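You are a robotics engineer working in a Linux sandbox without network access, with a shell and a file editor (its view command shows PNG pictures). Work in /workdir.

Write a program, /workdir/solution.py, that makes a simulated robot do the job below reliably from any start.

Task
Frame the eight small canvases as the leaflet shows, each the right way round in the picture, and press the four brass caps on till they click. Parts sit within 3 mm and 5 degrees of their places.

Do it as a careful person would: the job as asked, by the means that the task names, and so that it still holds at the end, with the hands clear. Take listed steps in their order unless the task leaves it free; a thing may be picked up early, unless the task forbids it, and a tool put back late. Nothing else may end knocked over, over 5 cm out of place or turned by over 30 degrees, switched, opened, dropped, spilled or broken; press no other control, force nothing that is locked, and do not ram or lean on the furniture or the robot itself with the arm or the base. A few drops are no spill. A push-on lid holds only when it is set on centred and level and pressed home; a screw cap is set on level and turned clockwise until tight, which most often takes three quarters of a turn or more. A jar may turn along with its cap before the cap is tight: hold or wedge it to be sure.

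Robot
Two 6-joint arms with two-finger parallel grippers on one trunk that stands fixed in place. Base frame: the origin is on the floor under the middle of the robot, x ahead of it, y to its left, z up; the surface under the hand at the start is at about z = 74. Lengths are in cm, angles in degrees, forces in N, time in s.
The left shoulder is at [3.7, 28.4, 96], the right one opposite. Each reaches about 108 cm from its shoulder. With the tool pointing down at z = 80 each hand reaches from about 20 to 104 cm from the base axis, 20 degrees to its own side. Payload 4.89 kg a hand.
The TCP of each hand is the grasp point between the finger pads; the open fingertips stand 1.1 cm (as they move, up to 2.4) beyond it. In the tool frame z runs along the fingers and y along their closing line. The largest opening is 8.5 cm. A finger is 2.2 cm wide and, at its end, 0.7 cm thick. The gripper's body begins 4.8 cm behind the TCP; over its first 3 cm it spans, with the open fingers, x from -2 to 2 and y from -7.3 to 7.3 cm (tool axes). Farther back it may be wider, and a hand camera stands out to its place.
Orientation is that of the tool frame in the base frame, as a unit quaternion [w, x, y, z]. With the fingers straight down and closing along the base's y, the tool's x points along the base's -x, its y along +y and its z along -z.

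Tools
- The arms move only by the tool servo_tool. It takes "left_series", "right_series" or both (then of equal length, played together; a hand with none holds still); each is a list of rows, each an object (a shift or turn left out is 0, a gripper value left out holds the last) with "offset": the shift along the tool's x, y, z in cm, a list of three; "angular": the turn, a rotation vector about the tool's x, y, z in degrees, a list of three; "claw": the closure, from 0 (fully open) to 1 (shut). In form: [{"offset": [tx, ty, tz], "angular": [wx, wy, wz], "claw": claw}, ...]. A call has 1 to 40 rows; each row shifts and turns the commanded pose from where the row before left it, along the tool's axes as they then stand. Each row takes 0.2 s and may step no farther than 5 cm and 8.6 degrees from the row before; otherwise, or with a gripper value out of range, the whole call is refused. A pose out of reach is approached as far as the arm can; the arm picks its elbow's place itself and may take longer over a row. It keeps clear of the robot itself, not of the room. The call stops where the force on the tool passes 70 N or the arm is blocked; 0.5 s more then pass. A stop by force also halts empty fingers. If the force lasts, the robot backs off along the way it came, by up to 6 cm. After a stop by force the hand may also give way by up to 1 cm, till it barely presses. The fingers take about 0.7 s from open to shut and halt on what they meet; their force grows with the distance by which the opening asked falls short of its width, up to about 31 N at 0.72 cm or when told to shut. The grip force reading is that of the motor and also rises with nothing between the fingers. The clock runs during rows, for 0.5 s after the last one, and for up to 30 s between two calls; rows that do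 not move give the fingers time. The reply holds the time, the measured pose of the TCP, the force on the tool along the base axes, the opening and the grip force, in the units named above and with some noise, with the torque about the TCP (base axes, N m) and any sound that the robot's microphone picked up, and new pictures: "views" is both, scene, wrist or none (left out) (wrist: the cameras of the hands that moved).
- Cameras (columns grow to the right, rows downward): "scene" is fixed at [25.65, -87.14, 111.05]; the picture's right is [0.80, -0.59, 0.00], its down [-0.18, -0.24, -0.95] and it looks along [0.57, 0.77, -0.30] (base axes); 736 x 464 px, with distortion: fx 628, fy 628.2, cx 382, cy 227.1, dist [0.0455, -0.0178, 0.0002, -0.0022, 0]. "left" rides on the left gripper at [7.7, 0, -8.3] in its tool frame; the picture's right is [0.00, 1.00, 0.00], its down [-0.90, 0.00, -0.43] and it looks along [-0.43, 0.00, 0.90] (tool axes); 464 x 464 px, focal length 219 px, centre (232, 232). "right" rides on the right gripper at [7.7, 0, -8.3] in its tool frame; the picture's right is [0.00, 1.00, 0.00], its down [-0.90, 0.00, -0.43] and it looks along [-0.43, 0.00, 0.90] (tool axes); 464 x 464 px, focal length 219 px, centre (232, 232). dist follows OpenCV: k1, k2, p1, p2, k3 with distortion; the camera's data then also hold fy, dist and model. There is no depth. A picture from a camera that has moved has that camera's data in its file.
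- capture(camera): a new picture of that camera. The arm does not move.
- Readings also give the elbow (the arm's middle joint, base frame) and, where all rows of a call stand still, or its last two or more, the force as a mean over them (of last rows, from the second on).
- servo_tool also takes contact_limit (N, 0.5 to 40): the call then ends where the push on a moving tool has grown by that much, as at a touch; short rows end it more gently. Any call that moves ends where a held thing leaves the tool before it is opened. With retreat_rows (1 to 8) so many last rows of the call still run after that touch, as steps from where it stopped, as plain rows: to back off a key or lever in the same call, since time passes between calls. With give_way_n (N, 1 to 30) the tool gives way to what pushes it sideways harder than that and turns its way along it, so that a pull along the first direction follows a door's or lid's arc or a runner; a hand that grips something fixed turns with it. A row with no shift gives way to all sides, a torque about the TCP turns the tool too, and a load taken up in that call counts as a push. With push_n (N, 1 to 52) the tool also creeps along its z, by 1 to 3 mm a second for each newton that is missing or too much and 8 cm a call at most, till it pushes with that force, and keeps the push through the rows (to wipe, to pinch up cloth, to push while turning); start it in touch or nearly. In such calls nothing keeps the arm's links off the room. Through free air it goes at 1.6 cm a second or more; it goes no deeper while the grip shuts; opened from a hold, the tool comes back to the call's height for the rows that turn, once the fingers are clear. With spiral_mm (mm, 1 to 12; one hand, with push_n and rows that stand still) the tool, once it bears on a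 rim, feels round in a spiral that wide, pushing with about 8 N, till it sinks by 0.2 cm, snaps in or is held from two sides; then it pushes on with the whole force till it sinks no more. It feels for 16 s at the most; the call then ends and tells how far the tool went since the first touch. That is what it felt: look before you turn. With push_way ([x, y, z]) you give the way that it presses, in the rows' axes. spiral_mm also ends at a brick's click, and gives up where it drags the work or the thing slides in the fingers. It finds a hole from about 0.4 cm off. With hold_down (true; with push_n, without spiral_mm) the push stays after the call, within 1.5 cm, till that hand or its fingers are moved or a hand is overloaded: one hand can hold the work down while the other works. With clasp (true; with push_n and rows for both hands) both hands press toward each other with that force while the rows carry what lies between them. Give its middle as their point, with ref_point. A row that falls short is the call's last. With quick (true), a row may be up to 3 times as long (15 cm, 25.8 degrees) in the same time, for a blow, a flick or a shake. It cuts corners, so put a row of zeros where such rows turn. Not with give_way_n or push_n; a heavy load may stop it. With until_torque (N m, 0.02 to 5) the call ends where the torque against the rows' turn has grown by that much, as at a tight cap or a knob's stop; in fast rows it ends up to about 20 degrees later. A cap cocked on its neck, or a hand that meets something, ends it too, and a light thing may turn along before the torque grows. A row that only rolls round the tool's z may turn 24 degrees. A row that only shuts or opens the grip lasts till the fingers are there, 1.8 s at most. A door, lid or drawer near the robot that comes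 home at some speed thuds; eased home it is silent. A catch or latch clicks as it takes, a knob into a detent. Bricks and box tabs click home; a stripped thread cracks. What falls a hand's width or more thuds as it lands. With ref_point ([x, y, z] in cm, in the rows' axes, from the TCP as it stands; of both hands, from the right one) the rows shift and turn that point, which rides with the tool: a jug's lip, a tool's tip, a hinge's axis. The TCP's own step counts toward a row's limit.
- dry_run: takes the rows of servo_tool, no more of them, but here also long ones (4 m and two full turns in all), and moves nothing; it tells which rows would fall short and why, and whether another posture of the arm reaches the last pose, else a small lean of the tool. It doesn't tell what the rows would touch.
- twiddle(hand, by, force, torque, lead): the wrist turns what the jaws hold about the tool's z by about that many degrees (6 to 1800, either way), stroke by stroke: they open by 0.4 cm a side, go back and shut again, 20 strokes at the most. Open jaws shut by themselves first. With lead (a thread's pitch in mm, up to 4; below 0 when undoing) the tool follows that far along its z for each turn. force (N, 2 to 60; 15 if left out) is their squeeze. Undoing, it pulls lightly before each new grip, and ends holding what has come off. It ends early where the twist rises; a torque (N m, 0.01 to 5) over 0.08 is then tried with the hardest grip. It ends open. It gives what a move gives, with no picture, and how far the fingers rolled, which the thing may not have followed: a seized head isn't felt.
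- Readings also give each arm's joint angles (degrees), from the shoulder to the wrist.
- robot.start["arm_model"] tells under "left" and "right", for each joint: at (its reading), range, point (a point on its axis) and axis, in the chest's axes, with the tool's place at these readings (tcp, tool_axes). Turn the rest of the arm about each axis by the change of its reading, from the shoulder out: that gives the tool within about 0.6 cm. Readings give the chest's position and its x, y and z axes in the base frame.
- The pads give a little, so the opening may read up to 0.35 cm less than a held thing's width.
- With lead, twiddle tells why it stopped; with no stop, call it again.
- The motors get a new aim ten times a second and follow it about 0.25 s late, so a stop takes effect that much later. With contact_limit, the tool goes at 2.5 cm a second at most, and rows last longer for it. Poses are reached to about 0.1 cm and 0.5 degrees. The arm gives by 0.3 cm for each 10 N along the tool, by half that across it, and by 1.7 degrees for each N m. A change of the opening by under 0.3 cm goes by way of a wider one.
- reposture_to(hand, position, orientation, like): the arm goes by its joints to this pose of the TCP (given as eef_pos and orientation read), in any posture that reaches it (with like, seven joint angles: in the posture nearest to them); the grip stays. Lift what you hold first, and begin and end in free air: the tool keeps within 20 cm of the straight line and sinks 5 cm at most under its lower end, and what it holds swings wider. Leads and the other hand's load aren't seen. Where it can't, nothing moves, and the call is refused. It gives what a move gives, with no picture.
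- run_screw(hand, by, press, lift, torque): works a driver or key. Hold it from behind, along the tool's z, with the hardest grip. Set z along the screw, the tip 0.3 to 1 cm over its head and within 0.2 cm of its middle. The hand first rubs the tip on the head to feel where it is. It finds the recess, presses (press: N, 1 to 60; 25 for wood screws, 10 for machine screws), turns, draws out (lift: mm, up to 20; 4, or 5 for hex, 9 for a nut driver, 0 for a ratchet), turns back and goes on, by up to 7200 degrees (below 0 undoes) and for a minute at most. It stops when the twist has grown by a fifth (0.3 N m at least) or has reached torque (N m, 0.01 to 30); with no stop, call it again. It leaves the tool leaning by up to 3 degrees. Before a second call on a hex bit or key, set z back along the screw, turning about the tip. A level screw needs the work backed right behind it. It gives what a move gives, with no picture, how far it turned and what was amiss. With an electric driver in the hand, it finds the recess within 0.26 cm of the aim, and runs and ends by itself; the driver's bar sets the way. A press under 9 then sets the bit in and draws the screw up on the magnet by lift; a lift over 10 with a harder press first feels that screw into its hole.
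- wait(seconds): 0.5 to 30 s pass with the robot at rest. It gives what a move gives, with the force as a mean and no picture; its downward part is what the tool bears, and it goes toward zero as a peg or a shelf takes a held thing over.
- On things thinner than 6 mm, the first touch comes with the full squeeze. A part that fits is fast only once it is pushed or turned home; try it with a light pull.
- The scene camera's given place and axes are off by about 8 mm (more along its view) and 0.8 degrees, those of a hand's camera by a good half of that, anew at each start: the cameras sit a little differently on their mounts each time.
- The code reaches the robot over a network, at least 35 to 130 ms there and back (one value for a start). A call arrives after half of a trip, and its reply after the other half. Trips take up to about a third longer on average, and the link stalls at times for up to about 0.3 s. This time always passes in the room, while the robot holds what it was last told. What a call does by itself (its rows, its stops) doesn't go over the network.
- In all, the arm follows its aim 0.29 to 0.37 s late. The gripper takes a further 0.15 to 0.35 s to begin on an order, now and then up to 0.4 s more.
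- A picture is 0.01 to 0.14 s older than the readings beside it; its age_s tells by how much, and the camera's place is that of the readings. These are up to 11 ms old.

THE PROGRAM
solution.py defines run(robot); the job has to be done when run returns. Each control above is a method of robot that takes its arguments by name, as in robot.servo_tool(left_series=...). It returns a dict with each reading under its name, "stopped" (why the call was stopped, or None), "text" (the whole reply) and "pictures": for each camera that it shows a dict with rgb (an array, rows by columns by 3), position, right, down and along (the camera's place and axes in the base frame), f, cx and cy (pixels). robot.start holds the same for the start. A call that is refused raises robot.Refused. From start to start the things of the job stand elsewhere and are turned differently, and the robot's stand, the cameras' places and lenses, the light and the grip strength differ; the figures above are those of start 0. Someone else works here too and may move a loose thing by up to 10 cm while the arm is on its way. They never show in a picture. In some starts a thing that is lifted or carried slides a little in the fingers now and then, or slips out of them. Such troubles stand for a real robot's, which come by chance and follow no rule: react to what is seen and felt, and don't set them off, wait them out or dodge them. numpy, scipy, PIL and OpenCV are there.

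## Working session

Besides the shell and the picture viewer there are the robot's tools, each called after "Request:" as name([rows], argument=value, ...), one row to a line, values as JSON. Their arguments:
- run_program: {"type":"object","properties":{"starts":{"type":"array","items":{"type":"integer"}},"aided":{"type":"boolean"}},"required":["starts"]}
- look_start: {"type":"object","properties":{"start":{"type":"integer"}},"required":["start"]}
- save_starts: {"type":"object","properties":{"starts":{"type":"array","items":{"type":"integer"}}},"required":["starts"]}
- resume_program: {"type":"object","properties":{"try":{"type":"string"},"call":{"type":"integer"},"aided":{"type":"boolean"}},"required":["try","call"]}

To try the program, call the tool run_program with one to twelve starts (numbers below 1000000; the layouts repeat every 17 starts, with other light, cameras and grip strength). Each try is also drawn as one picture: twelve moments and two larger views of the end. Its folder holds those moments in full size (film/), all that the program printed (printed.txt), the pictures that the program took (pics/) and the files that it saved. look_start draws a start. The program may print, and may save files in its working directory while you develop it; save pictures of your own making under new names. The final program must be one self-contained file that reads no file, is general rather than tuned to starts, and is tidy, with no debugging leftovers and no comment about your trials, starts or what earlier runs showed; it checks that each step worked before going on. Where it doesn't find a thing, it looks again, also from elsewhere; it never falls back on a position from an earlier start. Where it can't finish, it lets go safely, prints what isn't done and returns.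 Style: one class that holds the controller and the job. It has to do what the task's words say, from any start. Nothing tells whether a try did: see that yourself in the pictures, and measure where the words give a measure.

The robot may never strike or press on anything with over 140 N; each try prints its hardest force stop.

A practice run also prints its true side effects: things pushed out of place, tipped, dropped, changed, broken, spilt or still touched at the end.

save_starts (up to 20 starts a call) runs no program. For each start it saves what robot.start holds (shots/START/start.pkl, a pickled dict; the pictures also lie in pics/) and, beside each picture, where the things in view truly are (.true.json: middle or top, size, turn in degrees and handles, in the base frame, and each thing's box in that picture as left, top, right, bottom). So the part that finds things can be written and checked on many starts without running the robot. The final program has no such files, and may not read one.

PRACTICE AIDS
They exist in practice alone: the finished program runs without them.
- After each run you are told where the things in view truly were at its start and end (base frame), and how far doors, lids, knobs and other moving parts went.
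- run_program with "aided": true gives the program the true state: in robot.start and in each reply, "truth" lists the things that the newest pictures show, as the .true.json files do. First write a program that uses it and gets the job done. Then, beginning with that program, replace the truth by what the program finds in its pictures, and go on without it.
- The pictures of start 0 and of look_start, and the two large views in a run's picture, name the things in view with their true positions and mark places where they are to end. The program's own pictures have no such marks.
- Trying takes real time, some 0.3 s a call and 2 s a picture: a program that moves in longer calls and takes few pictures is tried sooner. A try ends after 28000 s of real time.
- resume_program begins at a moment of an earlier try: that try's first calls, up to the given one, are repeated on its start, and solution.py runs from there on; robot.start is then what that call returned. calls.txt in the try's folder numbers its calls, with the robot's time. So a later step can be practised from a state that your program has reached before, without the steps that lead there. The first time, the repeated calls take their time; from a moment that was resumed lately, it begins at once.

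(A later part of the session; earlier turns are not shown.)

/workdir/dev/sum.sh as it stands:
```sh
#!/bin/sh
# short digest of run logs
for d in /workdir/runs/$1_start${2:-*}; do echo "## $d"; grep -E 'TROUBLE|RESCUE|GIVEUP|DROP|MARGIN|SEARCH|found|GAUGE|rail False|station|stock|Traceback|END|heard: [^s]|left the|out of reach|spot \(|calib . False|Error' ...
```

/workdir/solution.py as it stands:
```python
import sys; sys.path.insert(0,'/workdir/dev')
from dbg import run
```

Request:
run_program(starts=[68,69,45,42,33,27,18,56,60,63,70,31], aided=true)

```text
start 68: the program ran to its end; ended at 669 s after 348 calls; force stops 0; side effects: none; picture: runs/038_start68/film.png
truly, at the start (base frame, cm): backing board middle [81.3, -1.7, 76.2], turned -88.0 degrees; blue mini canvas middle [76.7, 50.5, 74.8], turned -102.0 degrees; yellow mini canvas middle [70.0, 21.1, 74.8], turned -154.0 degrees; orange mini canvas middle [92.0, 33.7, 74.8], turned 83.0 degrees; purple mini canvas middle [82.1, 18.7, 74.8], turned 86.0 degrees; teal mini canvas middle [93.6, 23.0, 74.8], turned -74.0 degrees; green mini canvas middle [66.3, 50.7, 74.8], turned -116.0 degrees; brown mini canvas middle [77.9, 41.0, 74.8], turned -63.0 degrees; red mini canvas middle [81.2, 30.7, 74.8], turned -99.0 degrees; long frame rail middle [82.0, -22.1, 75.2], turned 2.0 degrees; long frame rail middle [80.8, -28.0, 75.2], turned -1.0 degrees; short frame rail middle [77.5, -35.0, 75.2], turned -5.0 degrees; short frame rail middle [73.4, -46.7, 75.2], turned -141.0 degrees; corner cap middle [92.7, -31.9, 74.8], turned -74.0 degrees; corner cap middle [88.1, -42.2, 74.8], turned -53.0 degrees; corner cap middle [109.0, -34.3, 74.8], turned 73.0 degrees
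truly, at the end (base frame, cm): backing board middle [76.6, -1.9, 76.2], turned -91.0 degrees; blue mini canvas middle [81.3, 7.7, 75.9], turned -91.0 degrees; yellow mini canvas middle [81.0, 1.2, 75.9], turned -91.0 degrees; orange mini canvas middle [81.0, -5.2, 75.9], turned -91.0 degrees; purple mini canvas middle [80.8, -11.6, 75.9], turned -91.0 degrees; teal mini canvas middle [72.3, 7.9, 75.9], turned -91.0 degrees; green mini canvas middle [72.3, 1.4, 75.9], turned -91.0 degrees; brown mini canvas middle [72.0, -5.0, 75.9], turned -91.0 degrees; red mini canvas middle [71.8, -11.4, 75.9], turned -91.0 degrees; long frame rail middle [66.0, -1.6, 76.3], turned 88.0 degrees; long frame rail middle [87.2, -2.2, 76.3], turned 89.0 degrees; short frame rail middle [76.1, -16.4, 76.3], turned -1.0 degrees; short frame rail middle [77.0, 12.6, 76.3], turned 178.0 degrees; corner cap middle [86.7, -16.6, 78.4], turned -65.0 degrees; corner cap middle [65.7, -16.1, 78.4], turned -35.0 degrees; corner cap middle [66.4, 12.8, 78.4], turned 178.0 degrees
The picture is framed and all four caps clicked.

start 69: the program ran to its end; ended at 667 s after 340 calls; force stops 0; side effects: none; picture: runs/038_start69/film.png
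truly, at the start (base frame, cm): backing board middle [84.3, -4.0, 76.2], turned -154.0 degrees; blue mini canvas middle [80.8, 34.4, 74.8], turned -95.0 degrees; yellow mini canvas middle [69.5, 17.5, 74.8], turned 87.0 degrees; orange mini canvas middle [92.7, 35.4, 74.8], turned -88.0 degrees; purple mini canvas middle [79.5, 18.5, 74.8], turned 78.0 degrees; teal mini canvas middle [94.3, 20.8, 74.8], turned -89.0 degrees; green mini canvas middle [78.6, 47.7, 74.8], turned -159.0 degrees; brown mini canvas middle [66.8, 27.1, 74.8], turned 49.0 degrees; red mini canvas middle [84.1, 27.0, 74.8], turned -97.0 degrees; long frame rail middle [86.4, -24.6, 75.2], turned -1.0 degrees; long frame rail middle [87.5, -29.6, 75.2], turned -3.0 degrees; short frame rail middle [76.7, -37.7, 75.2], turned 2.0 degrees; short frame rail middle [77.3, -51.5, 75.2], turned -47.0 degrees; corner cap middle [95.2, -35.1, 74.8], turned -80.0 degrees; corner cap middle [90.2, -44.4, 74.8], turned 52.0 degrees; corner cap middle [94.6, -39.5, 74.8], turned -7.0 degrees
truly, at the end (base frame, cm): backing board middle [79.6, -7.9, 76.2], turned 180.0 degrees; blue mini canvas middle [89.1, -12.4, 75.9], turned 180.0 degrees; yellow mini canvas middle [82.8, -12.4, 75.9], turned 180.0 degrees; orange mini canvas middle [76.3, -12.3, 75.9], turned 180.0 degrees; purple mini canvas middle [70.0, -12.3, 75.9], turned -180.0 degrees; teal mini canvas middle [89.3, -3.4, 75.9], turned 180.0 degrees; green mini canvas middle [82.7, -3.4, 75.9], turned 180.0 degrees; brown mini canvas middle [76.3, -3.3, 75.9], turned 180.0 degrees; red mini canvas middle [69.9, -3.4, 75.9], turned 180.0 degrees; long frame rail middle [79.5, -18.5, 76.3], turned 0.0 degrees; long frame rail middle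 [79.6, 2.8, 76.3], turned 0.0 degrees; short frame rail middle [94.1, -7.9, 76.3], turned 90.0 degrees; short frame rail middle [65.1, -7.8, 76.3], turned 90.0 degrees; corner cap middle [94.0, -18.5, 78.4], turned -68.0 degrees; corner cap middle [65.1, -18.4, 78.4], turned 76.0 degrees; corner cap middle [65.2, 2.7, 78.4], turned 24.0 degrees
The picture is framed and all four caps clicked.

start 45: the program ran to its end; ended at 686 s after 351 calls; force stops 0; side effects: none; picture: runs/038_start45/film.png
truly, at the start (base frame, cm): backing board middle [83.8, 7.0, 76.2], turned -88.0 degrees; blue mini canvas middle [89.2, 50.2, 74.8], turned -34.0 degrees; yellow mini canvas middle [70.1, 29.1, 74.8], turned 95.0 degrees; orange mini canvas middle [91.1, 38.2, 74.8], turned -54.0 degrees; purple mini canvas middle [81.8, 28.3, 74.8], turned 98.0 degrees; teal mini canvas middle [94.6, 28.8, 74.8], turned -107.0 degrees; green mini canvas middle [75.4, 46.3, 74.8], turned -76.0 degrees; brown mini canvas middle [67.0, 36.5, 74.8], turned 88.0 degrees; red mini canvas middle [79.2, 37.4, 74.8], turned -71.0 degrees; long frame rail middle [84.7, -15.4, 75.2], turned 5.0 degrees; long frame rail middle [80.7, -21.2, 75.2], turned -4.0 degrees; short frame rail middle [102.6, -40.9, 75.2], turned 3.0 degrees; short frame rail middle [78.0, -45.6, 75.2], turned -19.0 degrees; corner cap middle [104.2, -24.5, 74.8], turned -81.0 degrees; corner cap middle [83.3, -27.8, 74.8], turned -11.0 degrees; corner cap middle [89.9, -29.8, 74.8], turned -59.0 degrees
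truly, at the end (base frame, cm): backing board middle [75.9, 4.7, 76.2], turned -87.0 degrees; blue mini canvas middle [79.9, 14.5, 75.9], turned -87.0 degrees; yellow mini canvas middle [80.2, 8.1, 75.9], turned -87.0 degrees; orange mini canvas middle [80.5, 1.7, 75.9], turned -87.0 degrees; purple mini canvas middle [80.9, -4.7, 75.9], turned -87.0 degrees; teal mini canvas middle [71.1, 14.1, 75.9], turned -87.0 degrees; green mini canvas middle [71.3, 7.6, 75.9], turned -87.0 degrees; brown mini canvas middle [71.7, 1.2, 75.9], turned -87.0 degrees; red mini canvas middle [71.9, -5.1, 75.9], turned -87.0 degrees; long frame rail middle [65.3, 4.1, 76.3], turned 93.0 degrees; long frame rail middle [86.5, 5.1, 76.3], turned 93.0 degrees; short frame rail middle [75.1, 19.1, 76.3], turned 3.0 degrees; short frame rail middle [76.6, -9.8, 76.3], turned 3.0 degrees; corner cap middle [87.1, -9.3, 78.4], turned -78.0 degrees
brown: it slipped out of the fingers
The picture is framed and all four caps clicked.

start 42: the program ran to its end; ended at 783 s after 404 calls; force stops 0; side effects: none; picture: runs/038_start42/film.png
truly, at the start (base frame, cm): backing board middle [83.3, -2.2, 76.2], turned -94.0 degrees; blue mini canvas middle [81.6, 41.7, 74.8], turned 75.0 degrees; yellow mini canvas middle [69.8, 22.5, 74.8], turned 86.0 degrees; orange mini canvas middle [94.2, 31.5, 74.8], turned -55.0 degrees; purple mini canvas middle [80.7, 18.5, 74.8], turned 90.0 degrees; teal mini canvas middle [97.3, 18.8, 74.8], turned -93.0 degrees; green mini canvas middle [71.3, 39.6, 74.8], turned -9.0 degrees; brown mini canvas middle [67.1, 29.6, 74.8], turned 91.0 degrees; red mini canvas middle [80.4, 30.5, 74.8], turned 150.0 degrees; long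 frame rail middle [82.0, -21.5, 75.2], turned 1.0 degrees; long frame rail middle [81.1, -27.0, 75.2], turned 0.0 degrees; short frame rail middle [78.1, -34.0, 75.2], turned 7.0 degrees; short frame rail middle [86.1, -50.2, 75.2], turned 8.0 degrees; corner cap middle [99.7, -25.7, 74.8], turned -89.0 degrees; corner cap middle [96.3, -36.7, 74.8], turned 0.0 degrees; corner cap middle [107.2, -36.1, 74.8], turned -180.0 degrees
truly, at the end (base frame, cm): backing board middle [76.4, -3.4, 76.2], turned -91.0 degrees; blue mini canvas middle [81.0, 6.1, 75.9], turned -91.0 degrees; yellow mini canvas middle [80.8, -0.2, 75.9], turned -91.0 degrees; orange mini canvas middle [80.7, -6.6, 75.9], turned -91.0 degrees; purple mini canvas middle [80.7, -13.1, 75.9], turned -91.0 degrees; teal mini canvas middle [72.1, 6.4, 75.9], turned -91.0 degrees; green mini canvas middle [72.1, -0.2, 75.9], turned -91.0 degrees; brown mini canvas middle [71.9, -6.6, 75.9], turned -91.0 degrees; red mini canvas middle [71.7, -12.9, 75.9], turned -91.0 degrees; long frame rail middle [87.0, -3.6, 76.3], turned 89.0 degrees; long frame rail middle [65.8, -3.3, 76.3], turned 89.0 degrees; short frame rail middle [76.2, -17.9, 76.3], turned -1.0 degrees; short frame rail middle [76.6, 11.1, 76.3], turned -1.0 degrees; corner cap middle [66.1, 11.2, 78.4], turned -60.0 degrees; corner cap middle [65.6, -17.6, 78.4], turned 13.0 degrees; corner cap middle [87.2, 10.9, 78.4], turned -150.0 degrees
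yellow: it slipped out of the fingers
short rail: it would not go home
The picture is framed and all four caps clicked.

start 33: the program ran to its end; ended at 763 s after 390 calls; force stops 0; side effects: none; picture: runs/038_start33/film.png
truly, at the start (base frame, cm): backing board middle [80.5, 1.7, 76.2], turned -168.0 degrees; blue mini canvas middle [96.3, 50.3, 74.8], turned 57.0 degrees; yellow mini canvas middle [66.3, 23.0, 74.8], turned -4.0 degrees; orange mini canvas middle [96.2, 37.1, 74.8], turned 101.0 degrees; purple mini canvas middle [76.7, 25.9, 74.8], turned 64.0 degrees; teal mini canvas middle [92.8, 26.4, 74.8], turned -155.0 degrees; green mini canvas middle [81.0, 45.2, 74.8], turned 70.0 degrees; brown mini canvas middle [70.2, 41.7, 74.8], turned -61.0 degrees; red mini canvas middle [82.0, 34.9, 74.8], turned -85.0 degrees; long frame rail middle [83.9, -18.2, 75.2], turned -179.0 degrees; long frame rail middle [82.0, -22.5, 75.2], turned -1.0 degrees; short frame rail middle [76.6, -27.0, 75.2], turned 2.0 degrees; short frame rail middle [81.6, -45.5, 75.2], turned -54.0 degrees; corner cap middle [96.2, -30.5, 74.8], turned -97.0 degrees; corner cap middle [94.3, -46.2, 74.8], turned -66.0 degrees; corner cap middle [101.3, -26.1, 74.8], turned -119.0 degrees
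truly, at the end (base frame, cm): backing board middle [79.9, -15.1, 76.2], turned -179.0 degrees; blue mini canvas middle [89.6, -19.3, 75.9], turned -179.0 degrees; yellow mini canvas middle [83.1, -19.4, 75.9], turned -179.0 degrees; orange mini canvas middle [76.8, -19.6, 75.9], turned -180.0 degrees; purple mini canvas middle [70.4, -19.8, 75.9], turned -179.0 degrees; teal mini canvas middle [89.3, -10.4, 75.9], turned -179.0 degrees; green mini canvas middle [82.9, -10.5, 75.9], turned -179.0 degrees; brown mini canvas middle [76.6, -10.8, 75.9], turned -179.0 degrees; red mini canvas middle [70.3, -10.9, 75.9], turned -179.0 degrees; long frame rail middle [79.7, -4.5, 76.3], turned -179.0 degrees; long frame rail middle [80.1, -25.6, 76.3], turned 1.0 degrees; short frame rail middle [65.5, -15.4, 76.3], turned 91.0 degrees; short frame rail middle [94.4, -14.7, 76.3], turned 92.0 degrees; corner cap middle [65.2, -5.0, 78.4], turned -81.0 degrees; corner cap middle [94.1, -4.2, 78.4], turned -41.0 degrees; corner cap middle [94.6, -25.3, 78.4], turned -118.0 degrees
yellow: it slipped out of the fingers
blue: it slipped out of the fingers
cap: it slipped out of the fingers
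The picture is framed and all four caps clicked.

start 27: the program ran to its end; ended at 779 s after 391 calls; force stops 0; side effects: none; picture: runs/038_start27/film.png
truly, at the start (base frame, cm): backing board middle [84.7, 8.7, 76.2], turned 100.0 degrees; blue mini canvas middle [87.0, 56.1, 74.8], turned -146.0 degrees; yellow mini canvas middle [65.6, 30.9, 74.8], turned 172.0 degrees; orange mini canvas middle [95.3, 41.5, 74.8], turned 5.0 degrees; purple mini canvas middle [82.1, 32.5, 74.8], turned 168.0 degrees; teal mini canvas middle [95.6, 31.6, 74.8], turned -106.0 degrees; green mini canvas middle [74.6, 58.1, 74.8], turned -18.0 degrees; brown mini canvas middle [72.0, 45.6, 74.8], turned -3.0 degrees; red mini canvas middle [85.5, 43.7, 74.8], turned -96.0 degrees; long frame rail middle [90.2, -12.5, 75.2], turned 1.0 degrees; long frame rail middle [78.9, -17.8, 75.2], turned -5.0 degrees; short frame rail middle [106.1, -33.9, 75.2], turned 82.0 degrees; short frame rail middle [80.4, -32.4, 75.2], turned 135.0 degrees; corner cap middle [96.9, -21.6, 74.8], turned -98.0 degrees; corner cap middle [96.2, -40.1, 74.8], turned 97.0 degrees; corner cap middle [100.8, -20.7, 74.8], turned -160.0 degrees
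truly, at the end (base frame, cm): backing board middle [77.6, -13.0, 76.2], turned 95.0 degrees; blue mini canvas middle [81.2, -3.0, 75.9], turned -85.0 degrees; yellow mini canvas middle [81.7, -9.3, 75.9], turned -85.0 degrees; orange mini canvas middle [82.2, -15.7, 75.9], turned -85.0 degrees; purple mini canvas middle [82.7, -22.1, 75.9], turned -85.0 degrees; teal mini canvas middle [72.4, -3.7, 75.9], turned -85.0 degrees; green mini canvas middle [72.9, -10.1, 75.9], turned -85.0 degrees; brown mini canvas middle [73.4, -16.5, 75.9], turned -87.0 degrees; red mini canvas middle [73.9, -22.9, 75.9], turned -85.0 degrees; long frame rail middle [67.0, -13.7, 76.3], turned 94.0 degrees; long frame rail middle [88.1, -12.1, 76.3], turned -85.0 degrees; short frame rail middle [76.4, 1.5, 76.3], turned 5.0 degrees; short frame rail middle [78.7, -27.3, 76.3], turned -176.0 degrees; corner cap middle [89.2, -26.5, 78.4], turned -98.0 degrees; corner cap middle [65.9, 0.6, 78.4], turned 121.0 degrees; corner cap middle [68.2, -28.2, 78.4], turned -159.0 degrees
orange: it slipped out of the fingers
green: it slipped out of the fingers
The picture is framed and all four caps clicked.

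start 18: the program ran to its end; ended at 753 s after 362 calls; force stops 0; side effects: none; picture: runs/038_start18/film.png
truly, at the start (base frame, cm): backing board middle [84.2, -4.0, 76.2], turned -154.0 degrees; blue mini canvas middle [80.8, 34.4, 74.8], turned -95.0 degrees; yellow mini canvas middle [69.5, 17.5, 74.8], turned 87.0 degrees; orange mini canvas middle [92.7, 35.4, 74.8], turned -88.0 degrees; purple mini canvas middle [79.5, 18.5, 74.8], turned 78.0 degrees; teal mini canvas middle [94.3, 20.7, 74.8], turned -89.0 degrees; green mini canvas middle [78.6, 47.6, 74.8], turned -159.0 degrees; brown mini canvas middle [66.8, 27.1, 74.8], turned 49.0 degrees; red mini canvas middle [84.1, 26.9, 74.8], turned -97.0 degrees; long frame rail middle [86.4, -24.6, 75.2], turned -1.0 degrees; long frame rail middle [87.5, -29.7, 75.2], turned -3.0 degrees; short frame rail middle [76.7, -37.7, 75.2], turned 2.0 degrees; short frame rail middle [77.2, -51.5, 75.2], turned -47.0 degrees; corner cap middle [95.2, -35.1, 74.8], turned -80.0 degrees; corner cap middle [90.2, -44.4, 74.8], turned 52.0 degrees; corner cap middle [94.6, -39.5, 74.8], turned -7.0 degrees
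truly, at the end (base frame, cm): backing board middle [79.3, -19.2, 76.2], turned -177.0 degrees; blue mini canvas middle [89.2, -23.0, 75.9], turned -177.0 degrees; yellow mini canvas middle [82.8, -23.4, 75.9], turned -177.0 degrees; orange mini canvas middle [76.3, -23.7, 75.9], turned -177.0 degrees; purple mini canvas middle [69.9, -24.1, 75.9], turned -177.0 degrees; teal mini canvas middle [88.6, -14.2, 75.9], turned -177.0 degrees; green mini canvas middle [82.3, -14.5, 75.9], turned -177.0 degrees; brown mini canvas middle [75.9, -14.9, 75.9], turned -178.0 degrees; red mini canvas middle [69.6, -15.2, 75.9], turned -177.0 degrees; long frame rail middle [79.9, -29.6, 76.3], turned 3.0 degrees; long frame rail middle [78.8, -8.6, 76.3], turned 3.0 degrees; short frame rail middle [93.8, -18.3, 76.3], turned 93.0 degrees; short frame rail middle [64.9, -19.9, 76.3], turned 93.0 degrees; corner cap middle [94.3, -28.9, 78.4], turned -71.0 degrees; corner cap middle [65.4, -30.5, 78.4], turned 62.0 degrees; corner cap middle [64.3, -9.4, 78.4], turned 18.0 degrees
brown: it slipped out of the fingers
The picture is framed and all four caps clicked.

start 56: the program ran to its end; ended at 688 s after 341 calls; force stops 0; side effects: none; picture: runs/038_start56/film.png
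truly, at the start (base frame, cm): backing board middle [84.5, -4.5, 76.2], turned -17.0 degrees; blue mini canvas middle [80.1, 51.5, 74.8], turned 46.0 degrees; yellow mini canvas middle [65.3, 21.8, 74.8], turned -99.0 degrees; orange mini canvas middle [90.8, 44.1, 74.8], turned 65.0 degrees; purple mini canvas middle [75.4, 18.0, 74.8], turned -92.0 degrees; teal mini canvas middle [99.0, 17.0, 74.8], turned -116.0 degrees; green mini canvas middle [68.4, 49.7, 74.8], turned 87.0 degrees; brown mini canvas middle [68.3, 31.8, 74.8], turned 73.0 degrees; red mini canvas middle [88.1, 25.5, 74.8], turned 17.0 degrees; long frame rail middle [84.6, -52.6, 75.2], turned -174.0 degrees; long frame rail middle [83.9, -26.7, 75.2], turned -5.0 degrees; short frame rail middle [81.7, -33.7, 75.2], turned -6.0 degrees; short frame rail middle [76.1, -43.6, 75.2], turned -1.0 degrees; corner cap middle [96.1, -38.9, 74.8], turned -122.0 degrees; corner cap middle [97.4, -34.6, 74.8], turned -68.0 degrees; corner cap middle [104.8, -32.7, 74.8], turned 104.0 degrees
truly, at the end (base frame, cm): backing board middle [80.1, -10.3, 76.2], turned -1.0 degrees; blue mini canvas middle [70.4, -5.7, 75.9], turned -1.0 degrees; yellow mini canvas middle [76.9, -5.8, 75.9], turned 0.0 degrees; orange mini canvas middle [83.4, -5.9, 75.9], turned -1.0 degrees; purple mini canvas middle [89.7, -5.9, 75.9], turned 0.0 degrees; teal mini canvas middle [70.3, -14.7, 75.9], turned -1.0 degrees; green mini canvas middle [76.9, -14.8, 75.9], turned -1.0 degrees; brown mini canvas middle [83.2, -14.8, 75.9], turned -1.0 degrees; red mini canvas middle [89.7, -14.8, 75.9], turned -1.0 degrees; long frame rail middle [79.9, -20.9, 76.3], turned 179.0 degrees; long frame rail middle [80.1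, 0.3, 76.3], turned -1.0 degrees; short frame rail middle [94.6, -10.6, 76.3], turned 89.0 degrees; short frame rail middle [65.5, -10.2, 76.3], turned 89.0 degrees; corner cap middle [65.7, 0.4, 78.4], turned -87.0 degrees; corner cap middle [65.5, -20.7, 78.4], turned -10.0 degrees; corner cap middle [94.4, -21.0, 78.4], turned 109.0 degrees
The picture is framed and all four caps clicked.

start 60: the program ran to its end; ended at 673 s after 342 calls; force stops 0; side effects: none; picture: runs/038_start60/film.png
truly, at the start (base frame, cm): backing board middle [79.8, 13.5, 76.2], turned -88.0 degrees; blue mini canvas middle [93.8, 57.6, 74.8], turned 46.0 degrees; yellow mini canvas middle [69.6, 35.6, 74.8], turned -73.0 degrees; orange mini canvas middle [96.9, 45.7, 74.8], turned 100.0 degrees; purple mini canvas middle [79.4, 37.2, 74.8], turned -5.0 degrees; teal mini canvas middle [95.5, 35.3, 74.8], turned -82.0 degrees; green mini canvas middle [75.0, 68.4, 74.8], turned 31.0 degrees; brown mini canvas middle [69.8, 49.3, 74.8], turned 78.0 degrees; red mini canvas middle [81.3, 49.9, 74.8], turned -59.0 degrees; long frame rail middle [81.1, -6.8, 75.2], turned 1.0 degrees; long frame rail middle [86.9, -11.2, 75.2], turned 0.0 degrees; short frame rail middle [74.7, -16.3, 75.2], turned -3.0 degrees; short frame rail middle [74.2, -34.1, 75.2], turned -83.0 degrees; corner cap middle [89.8, -18.7, 74.8], turned -64.0 degrees; corner cap middle [85.8, -28.3, 74.8], turned 14.0 degrees; corner cap middle [105.3, -9.9, 74.8], turned -158.0 degrees
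truly, at the end (base frame, cm): backing board middle [75.7, 12.8, 76.2], turned -88.0 degrees; blue mini canvas middle [79.9, 22.6, 75.9], turned -88.0 degrees; yellow mini canvas middle [80.1, 16.1, 75.9], turned -88.0 degrees; orange mini canvas middle [80.3, 9.7, 75.9], turned -88.0 degrees; purple mini canvas middle [80.4, 3.3, 75.9], turned -88.0 degrees; teal mini canvas middle [71.0, 22.3, 75.9], turned -88.0 degrees; green mini canvas middle [71.2, 15.8, 75.9], turned -88.0 degrees; brown mini canvas middle [71.4, 9.4, 75.9], turned -88.0 degrees; red mini canvas middle [71.6, 3.0, 75.9], turned -88.0 degrees; long frame rail middle [65.1, 12.4, 76.3], turned 92.0 degrees; long frame rail middle [86.3, 13.0, 76.3], turned -88.0 degrees; short frame rail middle [75.3, 27.3, 76.3], turned 2.0 degrees; short frame rail middle [76.2, -1.7, 76.3], turned 2.0 degrees; corner cap middle [64.8, 26.9, 78.4], turned -11.0 degrees; corner cap middle [65.6, -1.9, 78.4], turned 37.0 degrees; corner cap middle [85.9, 27.5, 78.4], turned -151.0 degrees
red: it slipped out of the fingers
The picture is framed and all four caps clicked.

start 63: the program ran to its end; ended at 913 s after 445 calls; force stops 0; side effects: none; picture: runs/038_start63/film.png
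truly, at the start (base frame, cm): backing board middle [86.0, 3.3, 76.2], turned 95.0 degrees; blue mini canvas middle [77.2, 47.4, 74.8], turned -18.0 degrees; yellow mini canvas middle [68.9, 25.2, 74.8], turned 95.0 degrees; orange mini canvas middle [90.5, 43.0, 74.8], turned 82.0 degrees; purple mini canvas middle [79.4, 26.7, 74.8], turned -110.0 degrees; teal mini canvas middle [98.1, 25.8, 74.8], turned -77.0 degrees; green mini canvas middle [80.3, 61.4, 74.8], turned -25.0 degrees; brown mini canvas middle [67.2, 34.5, 74.8], turned 88.0 degrees; red mini canvas middle [78.4, 37.4, 74.8], turned -109.0 degrees; long frame rail middle [80.5, -16.8, 75.2], turned -3.0 degrees; long frame rail middle [78.6, -22.5, 75.2], turned -5.0 degrees; short frame rail middle [78.1, -29.4, 75.2], turned 3.0 degrees; short frame rail middle [73.8, -44.5, 75.2], turned 113.0 degrees; corner cap middle [98.1, -25.3, 74.8], turned 92.0 degrees; corner cap middle [103.2, -26.9, 74.8], turned -166.0 degrees; corner cap middle [97.8, -35.3, 74.8], turned 24.0 degrees
truly, at the end (base frame, cm): backing board middle [76.1, 2.5, 76.2], turned 91.0 degrees; blue mini canvas middle [80.3, 12.2, 75.9], turned -89.0 degrees; yellow mini canvas middle [80.5, 5.8, 75.9], turned -88.0 degrees; orange mini canvas middle [80.6, -0.6, 75.9], turned -88.0 degrees; purple mini canvas middle [80.7, -7.0, 75.9], turned -88.0 degrees; teal mini canvas middle [71.3, 12.0, 75.9], turned -89.0 degrees; green mini canvas middle [71.5, 5.5, 75.9], turned -89.0 degrees; brown mini canvas middle [71.7, -0.9, 75.9], turned -89.0 degrees; red mini canvas middle [71.8, -7.2, 75.9], turned -89.0 degrees; long frame rail middle [65.5, 2.2, 76.3], turned 91.0 degrees; long frame rail middle [86.7, 2.7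, 76.3], turned 91.0 degrees; short frame rail middle [75.7, 17.0, 76.3], turned 1.0 degrees; short frame rail middle [76.4, -12.0, 76.3], turned -178.0 degrees; corner cap middle [65.2, 16.7, 78.4], turned 123.0 degrees; corner cap middle [86.9, -11.7, 78.4], turned -155.0 degrees; corner cap middle [86.3, 17.2, 78.4], turned 156.0 degrees
purple: it slipped out of the fingers
cap: it slipped out of the fingers
cap: it is not in its place
The picture is framed and all four caps clicked.

start 70: the program ran to its end; ended at 659 s after 338 calls; force stops 0; side effects: none; picture: runs/038_start70/film.png
truly, at the start (base frame, cm): backing board middle [78.6, 3.0, 76.2], turned -13.0 degrees; blue mini canvas middle [79.0, 45.0, 74.8], turned 116.0 degrees; yellow mini canvas middle [70.3, 26.3, 74.8], turned 106.0 degrees; orange mini canvas middle [95.3, 36.6, 74.8], turned -178.0 degrees; purple mini canvas middle [81.2, 24.8, 74.8], turned 75.0 degrees; teal mini canvas middle [95.9, 24.2, 74.8], turned -116.0 degrees; green mini canvas middle [68.8, 52.3, 74.8], turned 28.0 degrees; brown mini canvas middle [68.4, 38.0, 74.8], turned -48.0 degrees; red mini canvas middle [86.0, 33.7, 74.8], turned -82.0 degrees; long frame rail middle [80.2, -16.8, 75.2], turned -9.0 degrees; long frame rail middle [79.5, -25.8, 75.2], turned -10.0 degrees; short frame rail middle [75.0, -33.5, 75.2], turned 0.0 degrees; short frame rail middle [72.3, -49.6, 75.2], turned -48.0 degrees; corner cap middle [86.6, -42.0, 74.8], turned -160.0 degrees; corner cap middle [84.1, -48.5, 74.8], turned 70.0 degrees; corner cap middle [92.3, -40.2, 74.8], turned 115.0 degrees
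truly, at the end (base frame, cm): backing board middle [78.9, 2.9, 76.2], turned -13.0 degrees; blue mini canvas middle [70.5, 9.3, 75.9], turned -13.0 degrees; yellow mini canvas middle [76.8, 8.0, 75.9], turned -13.0 degrees; orange mini canvas middle [83.1, 6.5, 75.9], turned -13.0 degrees; purple mini canvas middle [89.3, 5.2, 75.9], turned -13.0 degrees; teal mini canvas middle [68.6, 0.7, 75.9], turned -12.0 degrees; green mini canvas middle [74.9, -0.7, 75.9], turned -13.0 degrees; brown mini canvas middle [81.1, -2.1, 75.9], turned -13.0 degrees; red mini canvas middle [87.3, -3.6, 75.9], turned -13.0 degrees; long frame rail middle [76.5, -7.4, 76.3], turned -13.0 degrees; long frame rail middle [81.2, 13.3, 76.3], turned -13.0 degrees; short frame rail middle [64.8, 6.1, 76.3], turned 77.0 degrees; short frame rail middle [93.1, -0.2, 76.3], turned 77.0 degrees; corner cap middle [67.2, 16.4, 78.4], turned -97.0 degrees; corner cap middle [90.7, -10.5, 78.4], turned 65.0 degrees; corner cap middle [62.5, -4.2, 78.4], turned 157.0 degrees
green: it slipped out of the fingers
The picture is framed and all four caps clicked.

start 31: the program ran to its end; ended at 765 s after 409 calls; force stops 0; side effects: none; picture: runs/038_start31/film.png
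truly, at the start (base frame, cm): backing board middle [82.5, -5.9, 76.2], turned -104.0 degrees; blue mini canvas middle [77.3, 41.7, 74.8], turned -14.0 degrees; yellow mini canvas middle [70.0, 16.5, 74.8], turned 86.0 degrees; orange mini canvas middle [97.2, 35.1, 74.8], turned 159.0 degrees; purple mini canvas middle [80.1, 18.1, 74.8], turned 95.0 degrees; teal mini canvas middle [92.4, 20.5, 74.8], turned -110.0 degrees; green mini canvas middle [67.3, 42.6, 74.8], turned 67.0 degrees; brown mini canvas middle [69.0, 28.6, 74.8], turned -155.0 degrees; red mini canvas middle [82.2, 30.1, 74.8], turned -62.0 degrees; long frame rail middle [87.0, -27.8, 75.2], turned 0.0 degrees; long frame rail middle [79.7, -31.8, 75.2], turned -1.0 degrees; short frame rail middle [75.4, -39.5, 75.2], turned 5.0 degrees; short frame rail middle [81.9, -51.3, 75.2], turned -168.0 degrees; corner cap middle [90.4, -37.7, 74.8], turned -86.0 degrees; corner cap middle [94.9, -41.2, 74.8], turned -88.0 degrees; corner cap middle [108.7, -35.2, 74.8], turned 122.0 degrees
truly, at the end (base frame, cm): backing board middle [76.4, -6.5, 76.2], turned -88.0 degrees; blue mini canvas middle [80.6, 3.2, 75.9], turned -89.0 degrees; yellow mini canvas middle [80.8, -3.2, 75.9], turned -88.0 degrees; orange mini canvas middle [80.9, -9.6, 75.9], turned -88.0 degrees; purple mini canvas middle [81.2, -16.0, 75.9], turned -88.0 degrees; teal mini canvas middle [71.7, 3.0, 75.9], turned -88.0 degrees; green mini canvas middle [71.9, -3.4, 75.9], turned -88.0 degrees; brown mini canvas middle [72.1, -9.9, 75.9], turned -88.0 degrees; red mini canvas middle [72.2, -16.3, 75.9], turned -88.0 degrees; long frame rail middle [87.0, -6.1, 76.3], turned 91.0 degrees; long frame rail middle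 [65.8, -6.7, 76.3], turned 92.0 degrees; short frame rail middle [76.8, -21.0, 76.3], turned 2.0 degrees; short frame rail middle [76.0, 8.0, 76.3], turned -178.0 degrees; corner cap middle [66.3, -21.2, 78.4], turned -66.0 degrees; corner cap middle [65.5, 7.7, 78.4], turned -43.0 degrees; corner cap middle [86.6, 8.2, 78.4], turned -179.0 degrees
The picture is framed and all four caps clicked.
```

```bash
cd /workdir && cp dev/src.py solution.py && wc -l solution.py && awk 'length>120' solution.py | head; ls; sh dev/sum.sh 038 42 140 | head -60
```

```text
1839 solution.py
__pycache__
base.py
dev
lay.py
m1.py
m2.py
meas.py
pics
runs
sheet.py
shots
solution.py
start0
t1.py
t2.py
t3.py
v
x.pkl
## /workdir/runs/038_start42
  70 #27 stock; standing 388 missing []
  70 #27 station (83.34 -2.27 y-94.51) -> (76.34 -2.27 y-90.51)
 107 #34 station (76.39 -2.45 y-90.66) -> (76.39 -2.45 y-90.66)
 201 #81   servo raised it slipped out of the fingers stopped in row 23 (left hand): the held thing left the tool; the commanded pose is now
 201 #81   servo left -0.26 F [-.60 .80 .30] T [-.04 -.04 .01] gap 0.01 stopped in row 23 (left hand): the held thing left the tool; 
 201 #81 TROUBLE RuntimeError('it slipped out of the fingers')
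 203 #83 SEARCH yellow (79.97 2.60 y-74.71) TRUE [77.7, 7.2] z76.0 y-40.0 t0
 212 #86 found yellow roll 0 (77.73 7.16 76.03 y-39.67 t0.3) TRUE [77.7, 7.2] z76.0 y-40.0 t0
 549 #272   GAUGE [-.01 -.01 -.06 0 .78 -.04] (76.29 14.42 80.66 y-0.96 t0.7) TRUE [76.3, 14.4] z80.6 y-1.0 t0
 552 #275   rail False 2.50:0.29/2.6
 554 #276   GAUGE [.03 -.01 .13 0 -.94 -.09] (76.55 10.93 77.69 y-1.08 t0.3) TRUE [76.5, 11.0] z77.5 y-1.0 t0
 557 #278   GAUGE [-.01 .01 -.12 0 .97 .07] (76.70 14.45 80.69 y-0.96 t0.7) TRUE [76.7, 14.4] z80.6 y-1.0 t0
 561 #281   rail False 2.48:0.31/3.2
 562 #282   GAUGE [.01 -.01 .12 0 -.69 -.07] (76.58 11.01 77.64 y-0.97) TRUE [76.5, 11.0] z77.5 y-1.0 t0
 566 #284   GAUGE [-.02 .01 -.14 0 .74 .06] (76.60 14.52 80.59 y-0.98 t0.4) TRUE [76.6, 14.5] z80.6 y-1.0 t0
 572 #289   rail False 2.28:0.02/-0.2 2.11:0.16/0.8 2.09:0.20/3.7
 573 #290   GAUGE [.02 -.01 .14 0 -.73 -.09] (76.58 10.96 77.29 y-1.21) TRUE [76.5, 11.0] z77.1 y-1.0 t0
 577 #292   GAUGE [-.03 .01 -.14 0 .83 .07] (76.55 14.57 80.58 y-0.95 t0.9) TRUE [76.5, 14.6] z80.5 y-1.0 t0
 583 #297   rail False 2.29:0.04/0.0 2.16:0.11/0.5 2.10:0.33/3.1
 584 #298   GAUGE [.03 -.01 .13 0 -.73 -.07] (76.64 11.08 77.28 y-1.13) TRUE [76.6, 11.1] z77.1 y-1.0 t0
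 588 #300   GAUGE [-.03 .01 -.13 0 .78 .06] (76.41 14.54 80.65 y-0.98 t0.6) TRUE [76.4, 14.5] z80.6 y-1.0 t0
 593 #304   rail False 2.28:0.07/0.1 2.22:0.26/1.6
 594 #305   GAUGE [.03 -.01 .13 0 -.84 -.07] (76.58 10.93 77.41 y-1.16 t0.4) TRUE [76.5, 10.9] z77.1 y-1.0 t1
 596 #306 TROUBLE RuntimeError('it would not go home')
 601 #309   GAUGE [-.04 .03 -.31 0 .96 .15] (78.11 -26.99 80.58 y0.19 t0.6) TRUE [78.1, -27.0] z80.2 y0.0 t1
 612 #314 SEARCH short rail (78.00 -27.00 y0.00) TRUE [77.9, -27.0] z74.0 y0.0 t0
 617 #317 found short rail roll 0 (77.93 -27.01 y0.11) TRUE [77.9, -27.0] z74.0 y0.0 t0
 674 #351   GAUGE [0 0 -.13 0 0 0] (68.16 8.32 79.34 y29.18) TRUE [68.1, 8.3] z79.3 y-60.0 t4
 783 #404 END real 1126s cpu 57s
```

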